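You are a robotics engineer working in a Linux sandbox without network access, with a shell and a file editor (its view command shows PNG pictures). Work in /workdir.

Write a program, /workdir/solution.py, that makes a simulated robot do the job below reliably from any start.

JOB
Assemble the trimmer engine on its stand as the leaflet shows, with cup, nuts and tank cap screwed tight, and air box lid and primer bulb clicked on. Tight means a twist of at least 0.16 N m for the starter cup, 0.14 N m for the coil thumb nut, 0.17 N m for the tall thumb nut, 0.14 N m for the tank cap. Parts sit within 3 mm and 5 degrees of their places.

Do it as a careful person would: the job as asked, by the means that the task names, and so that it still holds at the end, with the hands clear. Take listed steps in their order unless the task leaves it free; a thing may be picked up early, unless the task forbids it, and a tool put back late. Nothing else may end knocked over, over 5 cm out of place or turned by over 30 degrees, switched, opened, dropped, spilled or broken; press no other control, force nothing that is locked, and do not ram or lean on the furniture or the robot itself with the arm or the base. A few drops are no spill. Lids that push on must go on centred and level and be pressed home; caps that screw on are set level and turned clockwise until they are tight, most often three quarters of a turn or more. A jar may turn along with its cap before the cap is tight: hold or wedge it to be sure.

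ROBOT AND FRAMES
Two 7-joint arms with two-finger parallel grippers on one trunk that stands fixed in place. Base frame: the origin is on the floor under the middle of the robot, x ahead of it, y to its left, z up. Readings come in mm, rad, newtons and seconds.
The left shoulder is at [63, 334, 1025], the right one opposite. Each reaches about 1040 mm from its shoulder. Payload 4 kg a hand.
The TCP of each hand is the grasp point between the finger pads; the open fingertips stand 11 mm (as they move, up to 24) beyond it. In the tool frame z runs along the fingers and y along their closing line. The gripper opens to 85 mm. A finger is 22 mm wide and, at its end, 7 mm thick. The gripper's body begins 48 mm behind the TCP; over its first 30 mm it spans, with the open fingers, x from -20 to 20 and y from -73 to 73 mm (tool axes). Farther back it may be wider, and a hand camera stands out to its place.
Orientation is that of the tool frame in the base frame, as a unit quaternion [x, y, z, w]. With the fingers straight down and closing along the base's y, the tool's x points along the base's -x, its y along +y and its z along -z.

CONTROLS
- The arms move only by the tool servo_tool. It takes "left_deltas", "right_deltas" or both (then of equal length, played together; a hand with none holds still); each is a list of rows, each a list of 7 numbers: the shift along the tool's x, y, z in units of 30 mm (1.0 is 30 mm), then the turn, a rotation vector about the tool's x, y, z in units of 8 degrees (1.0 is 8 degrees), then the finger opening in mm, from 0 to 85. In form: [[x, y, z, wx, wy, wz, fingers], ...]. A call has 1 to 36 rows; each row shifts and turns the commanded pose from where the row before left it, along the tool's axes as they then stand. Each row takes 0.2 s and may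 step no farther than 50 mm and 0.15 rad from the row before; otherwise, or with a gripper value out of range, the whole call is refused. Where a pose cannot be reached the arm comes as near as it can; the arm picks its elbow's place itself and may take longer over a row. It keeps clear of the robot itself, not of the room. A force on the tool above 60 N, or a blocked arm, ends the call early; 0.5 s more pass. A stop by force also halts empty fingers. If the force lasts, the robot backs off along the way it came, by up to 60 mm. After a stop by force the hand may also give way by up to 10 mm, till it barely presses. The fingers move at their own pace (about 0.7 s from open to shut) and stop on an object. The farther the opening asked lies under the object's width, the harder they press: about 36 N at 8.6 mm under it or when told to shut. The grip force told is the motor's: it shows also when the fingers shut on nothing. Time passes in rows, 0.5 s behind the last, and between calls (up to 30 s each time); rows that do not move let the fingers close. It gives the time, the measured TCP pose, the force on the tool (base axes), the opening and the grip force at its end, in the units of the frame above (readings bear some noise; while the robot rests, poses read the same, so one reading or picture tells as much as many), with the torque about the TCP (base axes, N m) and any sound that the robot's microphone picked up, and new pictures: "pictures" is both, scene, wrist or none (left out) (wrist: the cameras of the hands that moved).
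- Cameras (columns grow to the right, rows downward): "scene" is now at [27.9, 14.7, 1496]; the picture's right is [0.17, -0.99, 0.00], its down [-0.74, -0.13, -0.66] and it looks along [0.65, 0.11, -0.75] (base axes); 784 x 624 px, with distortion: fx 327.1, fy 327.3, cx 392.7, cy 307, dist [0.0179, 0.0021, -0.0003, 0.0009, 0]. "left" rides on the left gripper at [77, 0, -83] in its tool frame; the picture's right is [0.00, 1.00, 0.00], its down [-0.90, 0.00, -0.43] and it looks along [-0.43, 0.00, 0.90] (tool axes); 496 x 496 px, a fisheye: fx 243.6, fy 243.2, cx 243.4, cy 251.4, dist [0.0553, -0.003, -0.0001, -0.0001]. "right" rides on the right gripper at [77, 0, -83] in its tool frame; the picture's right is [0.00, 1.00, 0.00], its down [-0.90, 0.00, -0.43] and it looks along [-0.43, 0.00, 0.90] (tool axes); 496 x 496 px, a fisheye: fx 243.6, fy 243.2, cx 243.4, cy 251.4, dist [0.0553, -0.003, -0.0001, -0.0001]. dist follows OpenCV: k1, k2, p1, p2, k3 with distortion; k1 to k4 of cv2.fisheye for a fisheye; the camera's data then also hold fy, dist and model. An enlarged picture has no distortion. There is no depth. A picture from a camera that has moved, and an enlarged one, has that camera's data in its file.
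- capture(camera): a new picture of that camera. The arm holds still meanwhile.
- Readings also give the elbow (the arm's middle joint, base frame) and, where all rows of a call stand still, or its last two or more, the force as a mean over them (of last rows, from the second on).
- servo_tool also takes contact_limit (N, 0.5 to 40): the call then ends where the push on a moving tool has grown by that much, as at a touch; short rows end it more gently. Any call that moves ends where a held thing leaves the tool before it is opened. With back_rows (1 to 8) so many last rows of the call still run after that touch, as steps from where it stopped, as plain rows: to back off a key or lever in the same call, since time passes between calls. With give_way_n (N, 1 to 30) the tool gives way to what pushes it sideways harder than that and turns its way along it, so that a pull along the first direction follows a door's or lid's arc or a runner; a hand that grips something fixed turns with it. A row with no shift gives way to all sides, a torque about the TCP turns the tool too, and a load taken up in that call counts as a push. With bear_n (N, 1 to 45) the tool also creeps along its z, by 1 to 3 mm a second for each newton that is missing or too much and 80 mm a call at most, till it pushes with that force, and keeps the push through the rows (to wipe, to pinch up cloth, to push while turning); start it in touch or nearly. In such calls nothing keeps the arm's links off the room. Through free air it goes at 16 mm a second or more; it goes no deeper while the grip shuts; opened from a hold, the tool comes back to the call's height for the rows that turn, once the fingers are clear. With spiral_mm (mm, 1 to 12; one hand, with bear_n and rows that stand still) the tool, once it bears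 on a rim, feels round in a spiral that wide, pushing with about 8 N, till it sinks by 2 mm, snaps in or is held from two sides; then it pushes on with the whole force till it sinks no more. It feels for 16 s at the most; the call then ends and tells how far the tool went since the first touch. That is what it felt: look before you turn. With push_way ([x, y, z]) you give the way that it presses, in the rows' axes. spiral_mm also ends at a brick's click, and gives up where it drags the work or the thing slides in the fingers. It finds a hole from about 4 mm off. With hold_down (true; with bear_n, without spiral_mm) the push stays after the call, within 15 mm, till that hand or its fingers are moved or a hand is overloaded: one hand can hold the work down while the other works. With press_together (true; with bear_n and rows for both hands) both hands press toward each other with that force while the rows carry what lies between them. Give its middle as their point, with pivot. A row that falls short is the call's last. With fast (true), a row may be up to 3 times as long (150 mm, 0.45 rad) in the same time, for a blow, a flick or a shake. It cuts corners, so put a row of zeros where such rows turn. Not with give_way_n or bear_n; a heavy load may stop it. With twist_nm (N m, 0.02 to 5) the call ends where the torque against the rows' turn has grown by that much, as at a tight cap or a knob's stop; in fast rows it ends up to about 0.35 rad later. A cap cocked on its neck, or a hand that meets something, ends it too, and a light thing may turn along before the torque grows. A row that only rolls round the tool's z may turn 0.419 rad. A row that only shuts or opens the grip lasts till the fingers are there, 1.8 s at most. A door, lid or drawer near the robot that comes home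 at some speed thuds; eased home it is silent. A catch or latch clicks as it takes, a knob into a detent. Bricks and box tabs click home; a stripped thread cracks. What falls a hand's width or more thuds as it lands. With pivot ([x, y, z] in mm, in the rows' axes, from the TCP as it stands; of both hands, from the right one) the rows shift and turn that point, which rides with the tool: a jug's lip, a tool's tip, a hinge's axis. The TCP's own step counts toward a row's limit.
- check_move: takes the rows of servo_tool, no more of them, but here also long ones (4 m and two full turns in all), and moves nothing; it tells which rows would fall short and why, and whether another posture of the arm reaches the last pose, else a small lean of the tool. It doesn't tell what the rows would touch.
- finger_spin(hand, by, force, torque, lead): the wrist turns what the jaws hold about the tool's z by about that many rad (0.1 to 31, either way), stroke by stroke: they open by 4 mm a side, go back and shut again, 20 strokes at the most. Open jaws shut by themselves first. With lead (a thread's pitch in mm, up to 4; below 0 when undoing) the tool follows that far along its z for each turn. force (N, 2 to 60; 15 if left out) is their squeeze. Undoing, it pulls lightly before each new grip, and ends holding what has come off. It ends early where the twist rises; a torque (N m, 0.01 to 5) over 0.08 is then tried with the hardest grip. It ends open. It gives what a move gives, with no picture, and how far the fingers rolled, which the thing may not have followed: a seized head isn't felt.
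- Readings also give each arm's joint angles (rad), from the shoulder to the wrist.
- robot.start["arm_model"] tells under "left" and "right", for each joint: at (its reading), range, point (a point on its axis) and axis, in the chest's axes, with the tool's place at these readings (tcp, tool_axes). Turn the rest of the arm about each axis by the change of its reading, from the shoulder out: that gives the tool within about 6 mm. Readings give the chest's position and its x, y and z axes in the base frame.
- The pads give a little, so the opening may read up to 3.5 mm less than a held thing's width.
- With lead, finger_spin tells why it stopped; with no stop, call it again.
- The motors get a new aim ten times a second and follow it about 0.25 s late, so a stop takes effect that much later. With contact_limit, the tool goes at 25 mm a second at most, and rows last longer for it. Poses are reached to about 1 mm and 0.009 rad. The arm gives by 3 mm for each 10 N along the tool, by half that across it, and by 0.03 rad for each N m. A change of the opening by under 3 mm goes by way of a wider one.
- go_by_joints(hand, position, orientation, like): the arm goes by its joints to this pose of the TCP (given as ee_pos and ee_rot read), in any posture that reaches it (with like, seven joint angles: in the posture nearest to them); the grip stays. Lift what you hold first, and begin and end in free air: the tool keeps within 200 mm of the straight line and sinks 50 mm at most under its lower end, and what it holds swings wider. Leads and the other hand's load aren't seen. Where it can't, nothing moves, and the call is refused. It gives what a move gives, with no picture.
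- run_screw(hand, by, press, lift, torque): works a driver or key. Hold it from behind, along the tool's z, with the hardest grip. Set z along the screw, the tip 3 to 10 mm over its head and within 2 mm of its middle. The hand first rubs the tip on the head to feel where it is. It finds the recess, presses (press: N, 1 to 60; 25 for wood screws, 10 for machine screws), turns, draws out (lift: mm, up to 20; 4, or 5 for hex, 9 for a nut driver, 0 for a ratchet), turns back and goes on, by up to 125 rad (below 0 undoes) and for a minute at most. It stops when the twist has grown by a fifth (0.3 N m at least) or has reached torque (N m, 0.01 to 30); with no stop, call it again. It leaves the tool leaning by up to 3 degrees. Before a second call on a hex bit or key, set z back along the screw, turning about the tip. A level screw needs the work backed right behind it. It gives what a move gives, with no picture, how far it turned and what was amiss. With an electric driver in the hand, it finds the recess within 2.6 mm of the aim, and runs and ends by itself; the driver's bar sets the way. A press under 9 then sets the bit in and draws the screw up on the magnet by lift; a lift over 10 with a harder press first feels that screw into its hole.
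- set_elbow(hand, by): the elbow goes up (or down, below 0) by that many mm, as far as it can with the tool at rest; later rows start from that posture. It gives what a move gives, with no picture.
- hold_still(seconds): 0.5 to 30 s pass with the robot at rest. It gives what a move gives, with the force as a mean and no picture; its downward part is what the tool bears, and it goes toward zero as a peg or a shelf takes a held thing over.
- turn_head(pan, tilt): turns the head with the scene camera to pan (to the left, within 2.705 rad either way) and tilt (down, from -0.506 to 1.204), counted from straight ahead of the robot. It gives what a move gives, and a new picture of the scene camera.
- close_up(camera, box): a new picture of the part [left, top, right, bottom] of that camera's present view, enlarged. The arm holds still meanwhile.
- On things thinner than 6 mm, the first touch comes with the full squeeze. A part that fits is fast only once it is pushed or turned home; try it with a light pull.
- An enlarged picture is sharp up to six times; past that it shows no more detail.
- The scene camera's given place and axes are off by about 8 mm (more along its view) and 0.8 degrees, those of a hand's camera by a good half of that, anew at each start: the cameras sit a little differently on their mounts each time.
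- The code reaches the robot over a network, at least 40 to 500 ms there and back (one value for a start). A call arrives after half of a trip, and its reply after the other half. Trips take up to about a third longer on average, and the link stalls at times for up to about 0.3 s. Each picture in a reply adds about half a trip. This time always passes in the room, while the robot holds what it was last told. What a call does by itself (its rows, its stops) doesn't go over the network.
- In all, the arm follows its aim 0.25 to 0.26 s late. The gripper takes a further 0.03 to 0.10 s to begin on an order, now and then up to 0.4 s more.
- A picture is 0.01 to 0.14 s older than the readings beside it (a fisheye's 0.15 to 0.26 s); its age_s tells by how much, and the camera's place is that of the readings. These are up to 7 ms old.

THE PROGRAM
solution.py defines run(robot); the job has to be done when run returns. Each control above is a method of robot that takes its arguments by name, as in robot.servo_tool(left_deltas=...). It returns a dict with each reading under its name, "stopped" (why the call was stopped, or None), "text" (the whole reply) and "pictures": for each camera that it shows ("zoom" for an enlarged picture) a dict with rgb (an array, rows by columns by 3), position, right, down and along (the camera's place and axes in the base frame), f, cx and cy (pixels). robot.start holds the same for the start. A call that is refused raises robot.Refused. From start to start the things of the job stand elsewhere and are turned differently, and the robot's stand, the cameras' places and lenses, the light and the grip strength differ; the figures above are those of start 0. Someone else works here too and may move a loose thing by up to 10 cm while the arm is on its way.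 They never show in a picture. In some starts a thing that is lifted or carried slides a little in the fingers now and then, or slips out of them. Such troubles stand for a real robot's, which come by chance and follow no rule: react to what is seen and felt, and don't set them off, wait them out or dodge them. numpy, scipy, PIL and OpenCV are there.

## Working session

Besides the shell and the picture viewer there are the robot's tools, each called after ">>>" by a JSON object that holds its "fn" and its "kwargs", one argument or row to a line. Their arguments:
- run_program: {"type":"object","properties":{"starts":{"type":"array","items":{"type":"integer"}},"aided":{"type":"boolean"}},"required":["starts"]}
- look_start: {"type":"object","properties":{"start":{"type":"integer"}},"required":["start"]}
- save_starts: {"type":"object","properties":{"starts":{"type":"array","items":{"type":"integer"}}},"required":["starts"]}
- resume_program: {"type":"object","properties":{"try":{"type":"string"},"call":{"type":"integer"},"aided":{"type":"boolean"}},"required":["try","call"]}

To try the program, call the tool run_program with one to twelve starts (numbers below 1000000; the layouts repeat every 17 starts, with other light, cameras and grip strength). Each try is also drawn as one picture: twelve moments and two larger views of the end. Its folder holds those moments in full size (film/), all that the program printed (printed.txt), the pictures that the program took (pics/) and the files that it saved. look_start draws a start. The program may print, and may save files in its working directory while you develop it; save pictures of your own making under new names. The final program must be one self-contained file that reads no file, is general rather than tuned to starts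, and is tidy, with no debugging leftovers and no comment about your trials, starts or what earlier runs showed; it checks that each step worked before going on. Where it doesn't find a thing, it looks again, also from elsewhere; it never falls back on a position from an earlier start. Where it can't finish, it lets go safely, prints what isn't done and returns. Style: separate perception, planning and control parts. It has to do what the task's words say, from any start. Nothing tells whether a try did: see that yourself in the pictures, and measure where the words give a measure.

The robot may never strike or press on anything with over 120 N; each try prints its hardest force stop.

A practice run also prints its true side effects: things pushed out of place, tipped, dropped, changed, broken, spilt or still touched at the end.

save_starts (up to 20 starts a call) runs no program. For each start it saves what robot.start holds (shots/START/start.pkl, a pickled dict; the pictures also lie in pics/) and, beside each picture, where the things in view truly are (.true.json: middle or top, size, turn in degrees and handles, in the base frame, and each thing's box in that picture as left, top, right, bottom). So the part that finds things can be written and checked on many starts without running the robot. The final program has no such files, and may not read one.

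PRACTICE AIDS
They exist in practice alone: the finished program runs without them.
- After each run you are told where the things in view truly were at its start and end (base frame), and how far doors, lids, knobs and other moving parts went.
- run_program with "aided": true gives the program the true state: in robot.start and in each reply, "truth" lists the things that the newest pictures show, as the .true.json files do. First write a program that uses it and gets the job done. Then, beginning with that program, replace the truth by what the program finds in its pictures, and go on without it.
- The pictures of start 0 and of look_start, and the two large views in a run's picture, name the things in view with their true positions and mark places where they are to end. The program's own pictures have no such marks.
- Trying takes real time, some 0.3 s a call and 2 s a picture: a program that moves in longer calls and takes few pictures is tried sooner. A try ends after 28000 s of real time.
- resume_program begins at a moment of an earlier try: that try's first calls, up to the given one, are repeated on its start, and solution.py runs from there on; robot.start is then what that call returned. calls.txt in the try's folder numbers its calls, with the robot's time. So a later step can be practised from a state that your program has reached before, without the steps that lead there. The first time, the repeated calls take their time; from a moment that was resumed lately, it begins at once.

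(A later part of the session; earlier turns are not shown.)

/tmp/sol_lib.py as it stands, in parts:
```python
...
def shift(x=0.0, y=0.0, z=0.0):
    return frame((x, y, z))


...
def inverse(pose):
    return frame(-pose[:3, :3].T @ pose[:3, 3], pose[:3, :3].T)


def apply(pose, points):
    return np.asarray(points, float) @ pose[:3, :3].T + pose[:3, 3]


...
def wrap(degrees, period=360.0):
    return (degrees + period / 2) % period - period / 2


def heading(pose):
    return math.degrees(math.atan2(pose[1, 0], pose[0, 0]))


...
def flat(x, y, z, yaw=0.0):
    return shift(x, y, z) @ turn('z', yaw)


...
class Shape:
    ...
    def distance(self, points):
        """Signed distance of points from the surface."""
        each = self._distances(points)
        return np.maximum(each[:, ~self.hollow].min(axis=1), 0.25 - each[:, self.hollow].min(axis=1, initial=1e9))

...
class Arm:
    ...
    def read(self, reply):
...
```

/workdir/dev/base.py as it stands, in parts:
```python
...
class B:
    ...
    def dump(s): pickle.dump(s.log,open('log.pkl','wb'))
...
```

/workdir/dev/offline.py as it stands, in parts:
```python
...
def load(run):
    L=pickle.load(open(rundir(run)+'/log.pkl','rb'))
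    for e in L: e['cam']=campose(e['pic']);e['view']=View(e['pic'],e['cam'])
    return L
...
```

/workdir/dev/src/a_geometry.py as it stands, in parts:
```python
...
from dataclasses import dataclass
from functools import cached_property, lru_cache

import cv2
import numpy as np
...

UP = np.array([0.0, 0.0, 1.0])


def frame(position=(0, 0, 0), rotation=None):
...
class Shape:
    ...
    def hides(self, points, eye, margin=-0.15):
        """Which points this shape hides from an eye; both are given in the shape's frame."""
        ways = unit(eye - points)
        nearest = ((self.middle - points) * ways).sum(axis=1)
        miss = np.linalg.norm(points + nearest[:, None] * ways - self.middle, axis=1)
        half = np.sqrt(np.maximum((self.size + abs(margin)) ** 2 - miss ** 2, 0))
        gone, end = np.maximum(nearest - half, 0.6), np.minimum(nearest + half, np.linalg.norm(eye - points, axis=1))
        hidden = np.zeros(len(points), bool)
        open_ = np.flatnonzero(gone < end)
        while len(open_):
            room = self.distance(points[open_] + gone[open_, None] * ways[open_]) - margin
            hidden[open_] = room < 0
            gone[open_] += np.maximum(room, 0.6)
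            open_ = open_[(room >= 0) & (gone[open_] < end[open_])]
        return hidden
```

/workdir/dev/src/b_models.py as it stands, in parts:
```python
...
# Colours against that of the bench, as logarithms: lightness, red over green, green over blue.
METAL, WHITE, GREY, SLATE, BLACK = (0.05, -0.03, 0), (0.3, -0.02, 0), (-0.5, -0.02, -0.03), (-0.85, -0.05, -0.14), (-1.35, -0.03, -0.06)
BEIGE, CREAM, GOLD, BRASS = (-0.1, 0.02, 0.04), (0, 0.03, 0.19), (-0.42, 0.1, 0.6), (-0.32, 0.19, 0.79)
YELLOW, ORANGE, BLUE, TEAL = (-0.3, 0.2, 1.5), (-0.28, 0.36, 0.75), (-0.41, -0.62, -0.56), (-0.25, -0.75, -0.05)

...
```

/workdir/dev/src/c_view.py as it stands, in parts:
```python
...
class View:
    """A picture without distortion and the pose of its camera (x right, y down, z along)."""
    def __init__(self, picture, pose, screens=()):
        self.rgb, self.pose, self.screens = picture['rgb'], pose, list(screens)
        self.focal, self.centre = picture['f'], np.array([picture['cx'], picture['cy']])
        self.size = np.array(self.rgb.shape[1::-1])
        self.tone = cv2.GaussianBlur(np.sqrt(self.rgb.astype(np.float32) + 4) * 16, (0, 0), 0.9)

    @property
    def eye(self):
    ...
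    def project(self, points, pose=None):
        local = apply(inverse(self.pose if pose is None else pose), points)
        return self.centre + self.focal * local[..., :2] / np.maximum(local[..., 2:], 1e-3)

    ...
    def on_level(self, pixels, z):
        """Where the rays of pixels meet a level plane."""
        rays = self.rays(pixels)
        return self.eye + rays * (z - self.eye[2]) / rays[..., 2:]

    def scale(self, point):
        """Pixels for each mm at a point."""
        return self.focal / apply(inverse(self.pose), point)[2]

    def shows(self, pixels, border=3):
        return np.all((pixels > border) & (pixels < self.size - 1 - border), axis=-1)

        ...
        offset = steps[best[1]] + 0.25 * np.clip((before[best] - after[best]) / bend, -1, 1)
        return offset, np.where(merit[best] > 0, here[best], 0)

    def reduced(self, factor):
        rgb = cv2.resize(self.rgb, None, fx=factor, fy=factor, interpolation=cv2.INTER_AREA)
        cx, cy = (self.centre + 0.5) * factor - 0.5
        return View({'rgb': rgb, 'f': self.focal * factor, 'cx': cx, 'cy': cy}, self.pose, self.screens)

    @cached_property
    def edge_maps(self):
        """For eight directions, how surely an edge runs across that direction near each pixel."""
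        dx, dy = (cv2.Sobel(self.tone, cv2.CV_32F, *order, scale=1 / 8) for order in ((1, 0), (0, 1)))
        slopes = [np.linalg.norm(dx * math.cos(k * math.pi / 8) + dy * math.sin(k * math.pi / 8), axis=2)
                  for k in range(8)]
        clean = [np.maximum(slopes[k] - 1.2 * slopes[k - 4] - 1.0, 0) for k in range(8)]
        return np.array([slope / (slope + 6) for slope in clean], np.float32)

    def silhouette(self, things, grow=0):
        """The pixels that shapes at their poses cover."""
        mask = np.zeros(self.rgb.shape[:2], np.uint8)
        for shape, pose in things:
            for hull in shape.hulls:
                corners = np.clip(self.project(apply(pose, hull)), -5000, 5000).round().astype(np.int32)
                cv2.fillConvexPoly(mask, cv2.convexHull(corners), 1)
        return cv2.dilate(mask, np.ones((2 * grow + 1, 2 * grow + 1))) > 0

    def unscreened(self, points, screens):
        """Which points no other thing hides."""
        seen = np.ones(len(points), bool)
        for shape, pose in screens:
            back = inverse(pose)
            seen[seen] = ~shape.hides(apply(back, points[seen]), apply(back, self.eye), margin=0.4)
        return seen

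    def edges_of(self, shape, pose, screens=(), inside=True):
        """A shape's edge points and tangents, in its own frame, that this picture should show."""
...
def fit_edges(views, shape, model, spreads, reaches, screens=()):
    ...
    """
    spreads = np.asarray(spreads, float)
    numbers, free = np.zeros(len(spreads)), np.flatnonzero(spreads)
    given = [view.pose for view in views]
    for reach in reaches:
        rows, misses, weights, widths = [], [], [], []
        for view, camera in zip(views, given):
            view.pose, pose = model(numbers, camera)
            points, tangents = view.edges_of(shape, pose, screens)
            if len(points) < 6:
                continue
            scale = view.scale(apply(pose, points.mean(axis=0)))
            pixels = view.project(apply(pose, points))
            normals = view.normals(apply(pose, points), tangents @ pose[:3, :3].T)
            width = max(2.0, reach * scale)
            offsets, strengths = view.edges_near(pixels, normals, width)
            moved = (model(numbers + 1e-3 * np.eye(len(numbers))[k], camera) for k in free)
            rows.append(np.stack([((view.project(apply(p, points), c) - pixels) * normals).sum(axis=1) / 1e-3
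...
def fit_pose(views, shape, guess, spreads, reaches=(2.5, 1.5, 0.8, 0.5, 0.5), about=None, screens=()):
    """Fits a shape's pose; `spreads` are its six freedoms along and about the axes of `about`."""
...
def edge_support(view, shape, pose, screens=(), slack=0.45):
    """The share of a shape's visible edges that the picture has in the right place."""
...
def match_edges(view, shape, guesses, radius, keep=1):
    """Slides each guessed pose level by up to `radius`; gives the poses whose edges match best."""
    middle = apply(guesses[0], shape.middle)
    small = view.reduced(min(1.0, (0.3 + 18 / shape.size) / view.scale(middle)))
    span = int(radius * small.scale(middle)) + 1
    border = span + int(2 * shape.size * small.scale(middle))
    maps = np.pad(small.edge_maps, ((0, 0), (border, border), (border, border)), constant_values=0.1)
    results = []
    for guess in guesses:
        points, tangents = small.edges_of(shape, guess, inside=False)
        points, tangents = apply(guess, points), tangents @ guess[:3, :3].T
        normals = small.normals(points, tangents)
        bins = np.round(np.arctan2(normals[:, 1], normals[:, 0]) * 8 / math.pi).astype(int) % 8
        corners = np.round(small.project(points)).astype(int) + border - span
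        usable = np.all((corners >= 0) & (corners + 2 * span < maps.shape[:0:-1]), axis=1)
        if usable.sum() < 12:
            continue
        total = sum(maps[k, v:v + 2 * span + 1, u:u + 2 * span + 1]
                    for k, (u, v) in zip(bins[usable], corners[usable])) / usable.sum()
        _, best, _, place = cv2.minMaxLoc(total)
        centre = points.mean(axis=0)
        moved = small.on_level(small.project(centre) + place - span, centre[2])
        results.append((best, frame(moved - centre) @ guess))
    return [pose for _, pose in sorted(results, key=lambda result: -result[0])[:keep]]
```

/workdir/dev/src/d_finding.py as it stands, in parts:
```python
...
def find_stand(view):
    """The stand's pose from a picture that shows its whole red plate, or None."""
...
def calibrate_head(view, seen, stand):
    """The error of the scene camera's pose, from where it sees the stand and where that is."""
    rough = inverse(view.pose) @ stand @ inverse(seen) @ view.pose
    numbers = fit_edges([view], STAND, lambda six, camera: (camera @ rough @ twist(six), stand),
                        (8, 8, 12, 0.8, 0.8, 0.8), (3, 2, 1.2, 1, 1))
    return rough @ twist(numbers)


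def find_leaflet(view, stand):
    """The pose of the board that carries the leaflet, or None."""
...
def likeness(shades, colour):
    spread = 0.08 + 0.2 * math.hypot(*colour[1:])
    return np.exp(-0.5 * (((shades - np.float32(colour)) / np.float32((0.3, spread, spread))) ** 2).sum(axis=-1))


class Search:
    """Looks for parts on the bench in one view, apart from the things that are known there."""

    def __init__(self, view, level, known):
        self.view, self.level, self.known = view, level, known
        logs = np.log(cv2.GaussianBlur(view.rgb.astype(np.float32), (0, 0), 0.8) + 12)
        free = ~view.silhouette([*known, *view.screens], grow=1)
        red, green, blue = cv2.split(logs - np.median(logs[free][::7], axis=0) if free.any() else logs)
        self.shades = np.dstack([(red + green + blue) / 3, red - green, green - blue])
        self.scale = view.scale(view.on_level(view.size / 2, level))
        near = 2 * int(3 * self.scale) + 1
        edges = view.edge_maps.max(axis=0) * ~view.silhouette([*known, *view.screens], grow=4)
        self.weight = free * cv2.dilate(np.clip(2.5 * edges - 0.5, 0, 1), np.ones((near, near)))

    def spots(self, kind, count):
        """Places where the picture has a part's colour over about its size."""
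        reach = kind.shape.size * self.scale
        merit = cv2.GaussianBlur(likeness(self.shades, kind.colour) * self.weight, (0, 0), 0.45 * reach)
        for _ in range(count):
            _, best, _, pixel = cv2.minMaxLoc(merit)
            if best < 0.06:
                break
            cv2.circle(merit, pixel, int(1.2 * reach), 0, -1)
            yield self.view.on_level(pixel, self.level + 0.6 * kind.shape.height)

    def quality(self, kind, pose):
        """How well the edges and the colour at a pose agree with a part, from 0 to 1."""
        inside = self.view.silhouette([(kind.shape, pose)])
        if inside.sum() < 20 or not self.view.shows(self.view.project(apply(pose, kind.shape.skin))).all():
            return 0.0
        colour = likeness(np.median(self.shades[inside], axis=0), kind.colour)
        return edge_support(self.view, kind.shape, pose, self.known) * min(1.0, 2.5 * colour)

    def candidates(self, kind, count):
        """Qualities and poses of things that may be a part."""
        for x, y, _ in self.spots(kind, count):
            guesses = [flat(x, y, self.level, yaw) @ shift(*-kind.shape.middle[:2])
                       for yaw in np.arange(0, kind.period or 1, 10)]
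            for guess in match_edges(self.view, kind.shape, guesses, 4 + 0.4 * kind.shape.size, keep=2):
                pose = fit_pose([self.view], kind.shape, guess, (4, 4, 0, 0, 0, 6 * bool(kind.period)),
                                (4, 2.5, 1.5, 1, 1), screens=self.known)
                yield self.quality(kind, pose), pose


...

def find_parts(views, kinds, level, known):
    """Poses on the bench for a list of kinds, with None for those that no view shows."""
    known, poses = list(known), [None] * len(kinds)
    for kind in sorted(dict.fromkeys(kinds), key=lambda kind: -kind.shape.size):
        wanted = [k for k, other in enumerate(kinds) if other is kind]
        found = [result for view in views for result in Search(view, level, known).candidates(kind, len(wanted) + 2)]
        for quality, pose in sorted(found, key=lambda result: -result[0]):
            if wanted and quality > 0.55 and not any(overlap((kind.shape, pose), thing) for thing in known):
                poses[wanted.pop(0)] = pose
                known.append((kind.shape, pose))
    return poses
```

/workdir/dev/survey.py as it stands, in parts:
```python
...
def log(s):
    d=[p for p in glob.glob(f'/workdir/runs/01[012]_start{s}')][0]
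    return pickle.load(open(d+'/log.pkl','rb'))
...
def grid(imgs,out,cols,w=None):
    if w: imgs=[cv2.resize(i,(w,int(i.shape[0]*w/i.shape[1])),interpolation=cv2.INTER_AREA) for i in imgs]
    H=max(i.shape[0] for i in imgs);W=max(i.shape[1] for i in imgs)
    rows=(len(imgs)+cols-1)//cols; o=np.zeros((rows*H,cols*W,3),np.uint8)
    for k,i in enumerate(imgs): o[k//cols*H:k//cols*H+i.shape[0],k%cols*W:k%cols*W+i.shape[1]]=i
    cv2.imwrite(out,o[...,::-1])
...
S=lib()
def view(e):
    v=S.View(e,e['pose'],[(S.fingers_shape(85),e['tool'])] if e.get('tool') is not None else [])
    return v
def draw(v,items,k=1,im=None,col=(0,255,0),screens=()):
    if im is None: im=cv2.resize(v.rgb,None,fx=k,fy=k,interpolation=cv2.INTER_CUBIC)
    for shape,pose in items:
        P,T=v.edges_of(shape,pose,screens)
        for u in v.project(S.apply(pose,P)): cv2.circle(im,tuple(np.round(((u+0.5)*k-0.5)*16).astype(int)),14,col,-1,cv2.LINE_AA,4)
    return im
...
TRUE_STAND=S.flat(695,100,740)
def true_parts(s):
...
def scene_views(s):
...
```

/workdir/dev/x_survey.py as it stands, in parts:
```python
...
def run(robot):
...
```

View /workdir/dev/m.png

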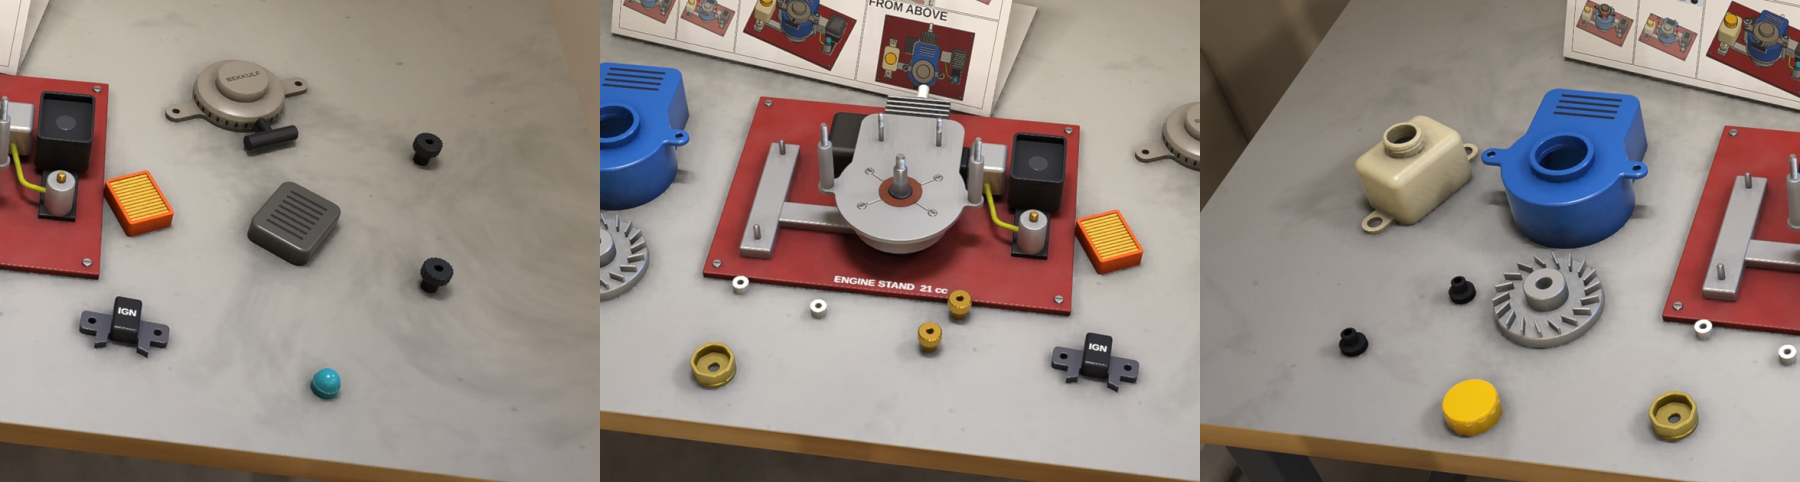

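```bash
cd /workdir/dev; python3 - <<'E'
s=open('src/d_finding.py').read()
a=s.index('class Search:'); b=s.index('def find_parts')
s=s[:a]+'''class Search:
    """Looks for parts on the bench in one view."""

    def __init__(self, view, level, fixtures):
        self.view, self.level = view, level
        logs = np.log(cv2.GaussianBlur(view.rgb.astype(np.float32), (0, 0), 0.8) + 12)
        bench = logs[~view.silhouette([*fixtures, *view.screens])]
        red, green, blue = cv2.split(logs - np.median(bench[::7], axis=0) if len(bench) else logs)
        self.shades = np.dstack([(red + green + blue) / 3, red - green, green - blue])
        self.scale = view.scale(view.on_level(view.size / 2, level))

    def spots(self, kind, count, known):
        """Places where the picture has edges and a part's colour over about its size."""
        height, reach = self.level + 0.6 * kind.shape.height, kind.shape.size * self.scale
        free = ~self.view.silhouette([*known, *self.view.screens], grow=2, floor=height)
        near = np.ones((2 * int(3 * self.scale) + 1,) * 2)
        busy = cv2.dilate(free * np.clip(2.5 * self.view.edge_maps.max(axis=0) - 0.5, 0, 1), near)
        merit = likeness(self.shades, kind.colour) * busy * free
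        for _ in range(2):
            merit = cv2.blur(merit, (2 * int(0.55 * reach) + 1,) * 2)
        for _ in range(count):
            _, best, _, pixel = cv2.minMaxLoc(merit)
            if best < 0.06:
                break
            cv2.circle(merit, pixel, int(1.3 * reach), 0, -1)
            yield self.view.on_level(pixel, height)

    def quality(self, kind, pose, known):
        """How well the edges and the colour at a pose agree with a part, from 0 to 1."""
        inside = self.view.silhouette([(kind.shape, pose)])
        shown = self.view.shows(self.view.project(apply(pose, kind.shape.skin))).mean()
        if inside.sum() < 20:
            return 0.0
        colour = likeness(np.median(self.shades[inside], axis=0), kind.colour)
        return shown * edge_support(self.view, kind.shape, pose, known) * min(1.0, 2.5 * colour)

    def candidates(self, kind, count, known):
        """Qualities and poses of things that may be a part."""
        for x, y, _ in self.spots(kind, count, known):
            guesses = [flat(x, y, self.level, yaw) @ shift(*-kind.shape.middle[:2])
                       for yaw in np.arange(0, kind.period or 1, 7.5)]
            for guess in match_edges(self.view, kind.shape, guesses, 4 + 0.5 * kind.shape.size, keep=3):
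                pose = fit_pose([self.view], kind.shape, guess, (4, 4, 0, 0, 0, 6 * bool(kind.period)),
                                (4, 2.5, 1.5, 1, 1), screens=known)
                yield self.quality(kind, pose, known), pose


def overlap(first, second):
    """Whether two shapes at their poses run into each other."""
    apart = np.linalg.norm(apply(first[1], first[0].middle) - apply(second[1], second[0].middle))
    if not min(first[0].size, second[0].size) < apart < first[0].size + second[0].size:
        return apart < first[0].size
    return any(a.distance(apply(inverse(at) @ other, b.skin * 0.8 + b.middle * 0.2)).min() < -1.0
               for (a, at), (b, other) in ((first, second), (second, first)))


def find_parts(views, kinds, level, known):
    """Poses on the bench for a list of kinds, with None for those that no view shows."""
    searches = [Search(view, level, known) for view in views]
    known, poses = list(known), [None] * len(kinds)
    for kind in sorted(dict.fromkeys(kinds), key=lambda kind: -kind.shape.size):
        wanted = [k for k, other in enumerate(kinds) if other is kind]
        found = [result for search in searches for result in search.candidates(kind, len(wanted) + 2, known)]
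        for quality, pose in sorted(found, key=lambda result: -result[0]):
            if wanted and quality > 0.55 and not any(overlap((kind.shape, pose), thing) for thing in known):
                poses[wanted.pop(0)] = pose
                known.append((kind.shape, pose))
    return poses
'''
s=s.replace("""    if not min(first[0].size, second[0].size) < apart < first[0].size + second[0].size:
        return apart < first[0].size
    return any(a.distance(apply(inverse(at) @ other, b.skin * 0.8 + b.middle * 0.2)).min() < -1.0
               for (a, at), (b, other) in ((first, second), (second, first)))
""","""    if apart > first[0].size + second[0].size:
        return False
    return apart < min(first[0].size, second[0].size) or any(
        a.distance(apply(inverse(at) @ other, b.skin * 0.8 + b.middle * 0.2)).min() < -1.0
        for (a, at), (b, other) in ((first, second), (second, first)))
""")
open('src/d_finding.py','w').write(s)
s=open('src/c_view.py').read()
s=s.replace('''    def silhouette(self, things, grow=0):
        """The pixels that shapes at their poses cover."""''','''    def silhouette(self, things, grow=0, floor=0.0):
        """The pixels that shapes at their poses cover, with all that lies under `floor` raised to it."""''')
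s=s.replace("""                corners = np.clip(self.project(apply(pose, hull)), -5000, 5000).round().astype(np.int32)
                cv2.fillConvexPoly(mask, cv2.convexHull(corners), 1)""","""                corners = self.project(np.maximum(apply(pose, hull), (-np.inf, -np.inf, floor)))
                cv2.fillConvexPoly(mask, cv2.convexHull(np.clip(corners, -5000, 5000).round().astype(np.int32)), 1)""")
old=s[s.index("    def reduced(self, factor)"):s.index("    @cached_property\n    def edge_maps")]
s=s.replace(old,'''    def reduced(self, factor):
        factor = min(1.0, 2 ** (round(4 * math.log2(factor)) / 4))
        if factor not in self.smaller:
            rgb = cv2.resize(self.rgb, None, fx=factor, fy=factor, interpolation=cv2.INTER_AREA)
            cx, cy = (self.centre + 0.5) * factor - 0.5
            self.smaller[factor] = View({'rgb': rgb, 'f': self.focal * factor, 'cx': cx, 'cy': cy}, None, self.screens)
        self.smaller[factor].pose = self.pose
        return self.smaller[factor]

''')
s=s.replace("(0, 0), 0.9)\n","(0, 0), 0.9)\n        self.smaller = {}\n")
s=s.replace("view.reduced(min(1.0, (0.3 + 18 / shape.size) / view.scale(middle)))","view.reduced((0.3 + 18 / shape.size) / view.scale(middle))")
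s=s.replace("        points, tangents = view.edges_of(shape, pose, screens)\n","        points, tangents = view.edges_of(shape, pose, screens)\n")
# quick rejection of screens that are far from the line of sight
s=s.replace("""            back = inverse(pose)
            seen[seen] = ~shape.hides""","""            back = inverse(pose)
            seen[seen] = ~shape.hides""")
open('src/c_view.py','w').write(s)
s=open('src/b_models.py').read()
s=s.replace("(0.3, -0.02, 0)","(0.2, -0.02, 0)")
open('src/b_models.py','w').write(s)
E
cat > tfind.py <<'E'
from survey import *
import time,sys
ims=[]
kinds=[st.kind for st in S.STEPS]
out={}
for s in range(17):
    t0=time.time()
    l=log(s); vs=[view(e) for e in l['scene']]
    seen2=S.find_stand(vs[4])
    c=S.calibrate_head(vs[4],seen2,TRUE_STAND)
    for v in vs: v.pose=v.pose@c
    lf=S.find_leaflet(vs[0],TRUE_STAND); t1=time.time()
    known=[(S.STAND,TRUE_STAND)]+([(S.LEAFLET,lf)] if lf is not None else [])
    P=S.find_parts(vs[1:4],kinds,740,known)
    msg=[]
    for k,p in true_parts(s):
        d=min([np.linalg.norm((q-p)[:2,3])+abs(S.wrap(S.heading(q)-S.heading(p),k.period or 1e-3)) for kk,q in zip(kinds,P) if kk is k and q is not None],default=999)
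        if d>1.6: msg.append((k.name,round(d,1)))
    se=[S.Search(v,740,known) for v in vs[1:4]]
    ex=[]
    for k,p in zip(kinds,P):
        if k in (S.CAP,S.BULB) and p is not None:
            b=max(se,key=lambda e:e.quality(k,p,[])); ex+=[p[:2,3].round(),np.median(b.shades[b.view.silhouette([(k.shape,p)])],axis=0)]
    print(s,[k.name for k,p in zip(kinds,P) if p is None],msg,'%.1f %.1f'%(t1-t0,time.time()-t1),'minq %.2f'%min(max(e.quality(k,p,known) for e in se) for k,p in zip(kinds,P) if p is not None),*ex)
    out[s]=(lf,P)
    ims.append(draw(vs[0],known[1:]+[(k.shape,p) for k,p in zip(kinds,P) if p is not None])[20:520])
pickle.dump(out,open('layouts.pkl','wb'))
grid(ims[:12],'m.png',3,w=600)
E
python3 tfind.py
```

```text
0 [] [] 1.4 24.2 minq 0.79 [ 529. -195.] [-0.37 -0.76 -0.12] [624. 503.] [-0.34  0.19  1.66]
1 [] [] 1.1 28.3 minq 0.75 [ 548. -266.] [-0.41 -0.72 -0.12] [636. 519.] [-0.36  0.19  1.66]
2 [] [] 1.0 25.0 minq 0.73 [ 526. -168.] [-0.32 -0.73 -0.14] [729. 496.] [-0.37  0.2   1.62]
3 [] [] 1.0 27.7 minq 0.78 [ 516. -247.] [-0.4  -0.73 -0.13] [706. 530.] [-0.38  0.21  1.65]
4 ['coil spacer'] [('coil spacer', np.float64(76.3))] 1.0 26.0 minq 0.82 [ 532. -236.] [-0.4  -0.71 -0.13] [678. 545.] [-0.4   0.2   1.64]
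5 [] [] 0.9 24.1 minq 0.75 [ 557. -257.] [-0.43 -0.7  -0.13] [627. 466.] [-0.34  0.2   1.71]
6 [] [] 1.1 27.7 minq 0.78 [ 536. -199.] [-0.34 -0.74 -0.14] [659. 514.] [-0.38  0.2   1.65]
7 ['coil spacer'] [('coil spacer', np.float64(46.0))] 1.3 24.0 minq 0.73 [ 585. -168.] [-0.32 -0.74 -0.14] [706. 472.] [-0.33  0.19  1.63]
8 [] [] 1.0 23.5 minq 0.76 [ 554. -235.] [-0.39 -0.71 -0.13] [638. 514.] [-0.38  0.2   1.69]
9 [] [] 1.0 24.4 minq 0.74 [ 614. -251.] [-0.43 -0.71 -0.12] [607. 521.] [-0.35  0.2   1.67]
10 [] [] 1.4 24.7 minq 0.75 [ 539. -215.] [-0.38 -0.73 -0.13] [671. 534.] [-0.36  0.2   1.61]
11 [] [] 0.9 24.7 minq 0.74 [ 582. -270.] [-0.42 -0.72 -0.12] [610. 518.] [-0.38  0.19  1.65]
12 [] [] 0.9 25.6 minq 0.79 [ 679. -121.] [-0.26 -0.73 -0.13] [626. 432.] [-0.29  0.18  1.68]
13 [] [] 1.0 23.9 minq 0.71 [ 543. -230.] [-0.39 -0.69 -0.12] [516. 383.] [-0.24  0.17  1.74]
14 [] [] 1.0 23.7 minq 0.72 [ 561. -273.] [-0.42 -0.7  -0.14] [662. 537.] [-0.41  0.2   1.61]
15 ['coil spacer'] [('coil spacer', np.float64(66.7))] 0.9 23.7 minq 0.72 [ 621. -279.] [-0.41 -0.72 -0.13] [732. 536.] [-0.39  0.2   1.6 ]
16 [] [] 1.0 24.3 minq 0.75 [515. -76.] [-0.41 -0.71 -0.09] [621. 510.] [-0.38  0.2   1.65]
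```

```bash
cd /workdir/dev; python3 - <<'E'
s=open('src/d_finding.py').read()
s=s.replace("colour = likeness(np.median(self.shades[inside], axis=0), kind.colour)","colour = np.percentile(likeness(self.shades[inside], kind.colour), 75)")
s=s.replace("min(1.0, 2.5 * colour)","min(1.0, 2 * colour)")
open('src/d_finding.py','w').write(s)
s=open('src/b_models.py').read()
s=s.replace("(0.2, -0.02, 0)","(0.45, -0.02, 0)").replace("(-0.3, 0.2, 1.5)","(-0.35, 0.2, 1.65)").replace("(-0.25, -0.75, -0.05)","(-0.37, -0.72, -0.13)")
open('src/b_models.py','w').write(s)
E
cat > t.py <<'E'
from survey import *
import cProfile,pstats
lay=pickle.load(open('layouts.pkl','rb'))
kinds=[st.kind for st in S.STEPS]
vs=scene_views(4)
cProfile.run('P=S.find_parts(vs[1:4],kinds,740,[(S.STAND,TRUE_STAND),(S.LEAFLET,lay[4][0])])','/tmp/p')
print([p is None for p in P])
pstats.Stats('/tmp/p').sort_stats('cumtime').print_stats(22)
E
python3 t.py | cut -c1-130
```

```text
[False, False, False, False, False, False, False, False, False, False, False, False, False, False, False, False, False, False]
Mon Dec 21 19:04:44 2026    /tmp/p

         5435420 function calls (5435409 primitive calls) in 27.358 seconds

   Ordered by: cumulative time
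   List reduced from 264 to 22 due to restriction <22>

   ncalls  tottime  percall  cumtime  percall filename:lineno(function)
        1    0.000    0.000   27.358   27.358 {built-in method builtins.exec}
        1    0.000    0.000   27.358   27.358 <string>:1(<module>)
        1    0.003    0.003   27.358   27.358 /tmp/sol_lib.py:711(find_parts)
      243    0.019    0.000   27.210    0.112 /tmp/sol_lib.py:690(candidates)
     2717    0.164    0.000   16.902    0.006 /tmp/sol_lib.py:495(edges_of)
      115    0.178    0.002   13.545    0.118 /tmp/sol_lib.py:568(match_edges)
    11786    2.949    0.000   12.793    0.001 /tmp/sol_lib.py:200(hides)
      201    0.004    0.000    9.657    0.048 /tmp/sol_lib.py:548(fit_pose)
      201    0.339    0.002    9.640    0.048 /tmp/sol_lib.py:507(fit_edges)
    83483    1.150    0.000    9.030    0.000 /tmp/sol_lib.py:177(distance)
    83483    4.350    0.000    7.153    0.000 /tmp/sol_lib.py:168(_distances)
     2717    0.390    0.000    3.300    0.001 /tmp/sol_lib.py:182(contour)
     2717    0.124    0.000    2.824    0.001 /tmp/sol_lib.py:487(unscreened)
   166966    2.783    0.000    2.783    0.000 /tmp/sol_lib.py:70(box_distance)
     1536    1.389    0.001    2.391    0.002 {built-in method builtins.sum}
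   244966    2.379    0.000    2.379    0.000 {method 'reduce' of 'numpy.ufunc' objects}
     7874    0.756    0.000    2.335    0.000 /tmp/sol_lib.py:106(flanks)
      201    0.225    0.001    2.140    0.011 /tmp/sol_lib.py:681(quality)
      157    0.062    0.000    1.775    0.011 /tmp/sol_lib.py:665(spots)
      201    0.007    0.000    1.587    0.008 /tmp/sol_lib.py:557(edge_support)
       22    0.510    0.023    1.570    0.071 /tmp/sol_lib.py:469(edge_maps)
```

```bash
cd /workdir/dev; python3 - <<'E'
s=open('src/a_geometry.py').read()
s=s.replace("gone[open_] += np.maximum(room, 0.6)","gone[open_] += np.maximum(room, np.minimum(0.6 + 0.1 * gone[open_], 3))")
open('src/a_geometry.py','w').write(s)
s=open('src/d_finding.py').read()
s=s.replace('''"""Places where the picture has edges and a part's colour over about its size."""''','''"""Merits and places of spots that have edges and a part's colour over about its size."""''')
s=s.replace("yield self.view.on_level(pixel, height)","yield best, self.view.on_level(pixel, height)")
a=s.index("    def candidates("); b=s.index("def overlap")
s=s[:a]+'''    def examine(self, kind, spot, known):
        """The quality and pose of the best fit of a part near a spot."""
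        guesses = [flat(*spot[:2], self.level, yaw) @ shift(*-kind.shape.middle[:2])
                   for yaw in np.arange(0, kind.period or 1, 7.5)]
        poses = [fit_pose([self.view], kind.shape, guess, (4, 4, 0, 0, 0, 6 * bool(kind.period)),
                          (4, 2.5, 1.5, 1, 1), screens=known)
                 for guess in match_edges(self.view, kind.shape, guesses, 4 + 0.5 * kind.shape.size, keep=3)]
        return max(((self.quality(kind, pose, known), pose) for pose in poses), key=first, default=(0.0, None))


'''+s[b:]
a=s.index("def find_parts")
s=s[:a]+'''def find_parts(views, kinds, level, known):
    """Poses on the bench for a list of kinds, with None for those that no view shows."""
    searches = [Search(view, level, known) for view in views]
    known, poses = list(known), [None] * len(kinds)
    for kind in sorted(dict.fromkeys(kinds), key=lambda kind: -kind.shape.size):
        wanted = [k for k, other in enumerate(kinds) if other is kind]
        spots = [(*spot, search) for search in searches for spot in search.spots(kind, len(wanted) + 4, known)]
        for quality, pose in best_first(search.examine(kind, spot, known)
                                        for _, spot, search in sorted(spots, key=first, reverse=True)):
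            if not any(overlap((kind.shape, pose), thing) for thing in known):
                poses[wanted.pop(0)] = pose
                known.append((kind.shape, pose))
            if not wanted:
                break
    return poses
'''
s=s.replace('''def find_parts(views''','''def best_first(fits):
    """The sure fits as they come, then the fair ones by their quality."""
    fair = []
    for fit in fits:
        if fit[0] > 0.7:
            yield fit
        elif fit[0] > 0.55:
            fair.append(fit)
    yield from sorted(fair, key=first, reverse=True)


def find_parts(views''').replace("for quality, pose in best_first(search.examine(kind, spot, known)\n                                        for","for _, pose in best_first(search.examine(kind, spot, known)\n                                  for")
s=s.replace("def overlap(first, second):","def overlap(one, other):").replace("apply(first[1], first[0].middle) - apply(second[1], second[0].middle)","apply(one[1], one[0].middle) - apply(other[1], other[0].middle)").replace("first[0].size","one[0].size").replace("second[0].size","other[0].size").replace("inverse(at) @ other, b.skin","inverse(at) @ pose, b.skin").replace("for (a, at), (b, other) in ((first, second), (second, first)))","for (a, at), (b, pose) in ((one, other), (other, one)))")
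open('src/d_finding.py','w').write(s)
s=open('src/a_geometry.py').read()
s=s.replace("from functools import cached_property, lru_cache\n","from functools import cached_property, lru_cache\nfrom operator import itemgetter\n").replace("UP = np.array([0.0, 0.0, 1.0])\n","UP = np.array([0.0, 0.0, 1.0])\nfirst = itemgetter(0)\n")
open('src/a_geometry.py','w').write(s)
E
grep -n "first" src/g_arm.py; python3 tfind.py | cut -c1-60
```

```text
99:        for first in range(0, len(rows), 36):
100:            self.read(self.robot.servo_tool(**{f'{self.side}_deltas': rows[first:first + 36]},
0 [] [] 1.0 7.1 minq 0.80 [ 529. -195.] [-0.37 -0.76 -0.12] 
1 [] [] 1.0 6.9 minq 0.75 [ 548. -266.] [-0.41 -0.72 -0.12] 
2 [] [] 0.9 5.8 minq 0.74 [ 526. -168.] [-0.32 -0.73 -0.14] 
3 [] [] 0.9 7.1 minq 0.78 [ 516. -247.] [-0.4  -0.73 -0.13] 
4 [] [] 0.8 6.0 minq 0.82 [ 532. -236.] [-0.4  -0.71 -0.13] 
5 [] [] 0.9 7.4 minq 0.74 [ 557. -257.] [-0.43 -0.7  -0.13] 
6 [] [] 0.9 5.9 minq 0.78 [ 536. -199.] [-0.34 -0.74 -0.14] 
7 [] [] 1.0 6.4 minq 0.72 [ 585. -168.] [-0.32 -0.74 -0.13] 
8 [] [] 0.9 7.2 minq 0.74 [ 554. -235.] [-0.39 -0.71 -0.13] 
9 [] [] 0.9 6.5 minq 0.74 [ 614. -251.] [-0.43 -0.71 -0.12] 
10 [] [] 0.9 6.3 minq 0.75 [ 539. -215.] [-0.38 -0.73 -0.13]
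11 [] [] 0.9 8.4 minq 0.73 [ 582. -270.] [-0.42 -0.72 -0.12]
12 [] [] 1.0 7.6 minq 0.79 [ 679. -121.] [-0.26 -0.73 -0.13]
13 [] [] 0.9 7.2 minq 0.72 [ 543. -230.] [-0.39 -0.69 -0.12]
14 [] [] 0.9 6.5 minq 0.72 [ 561. -273.] [-0.42 -0.7  -0.14]
15 [] [] 0.9 7.0 minq 0.72 [ 621. -279.] [-0.41 -0.72 -0.13]
16 [] [] 1.0 6.5 minq 0.71 [515. -76.] [-0.41 -0.71 -0.09] [
```

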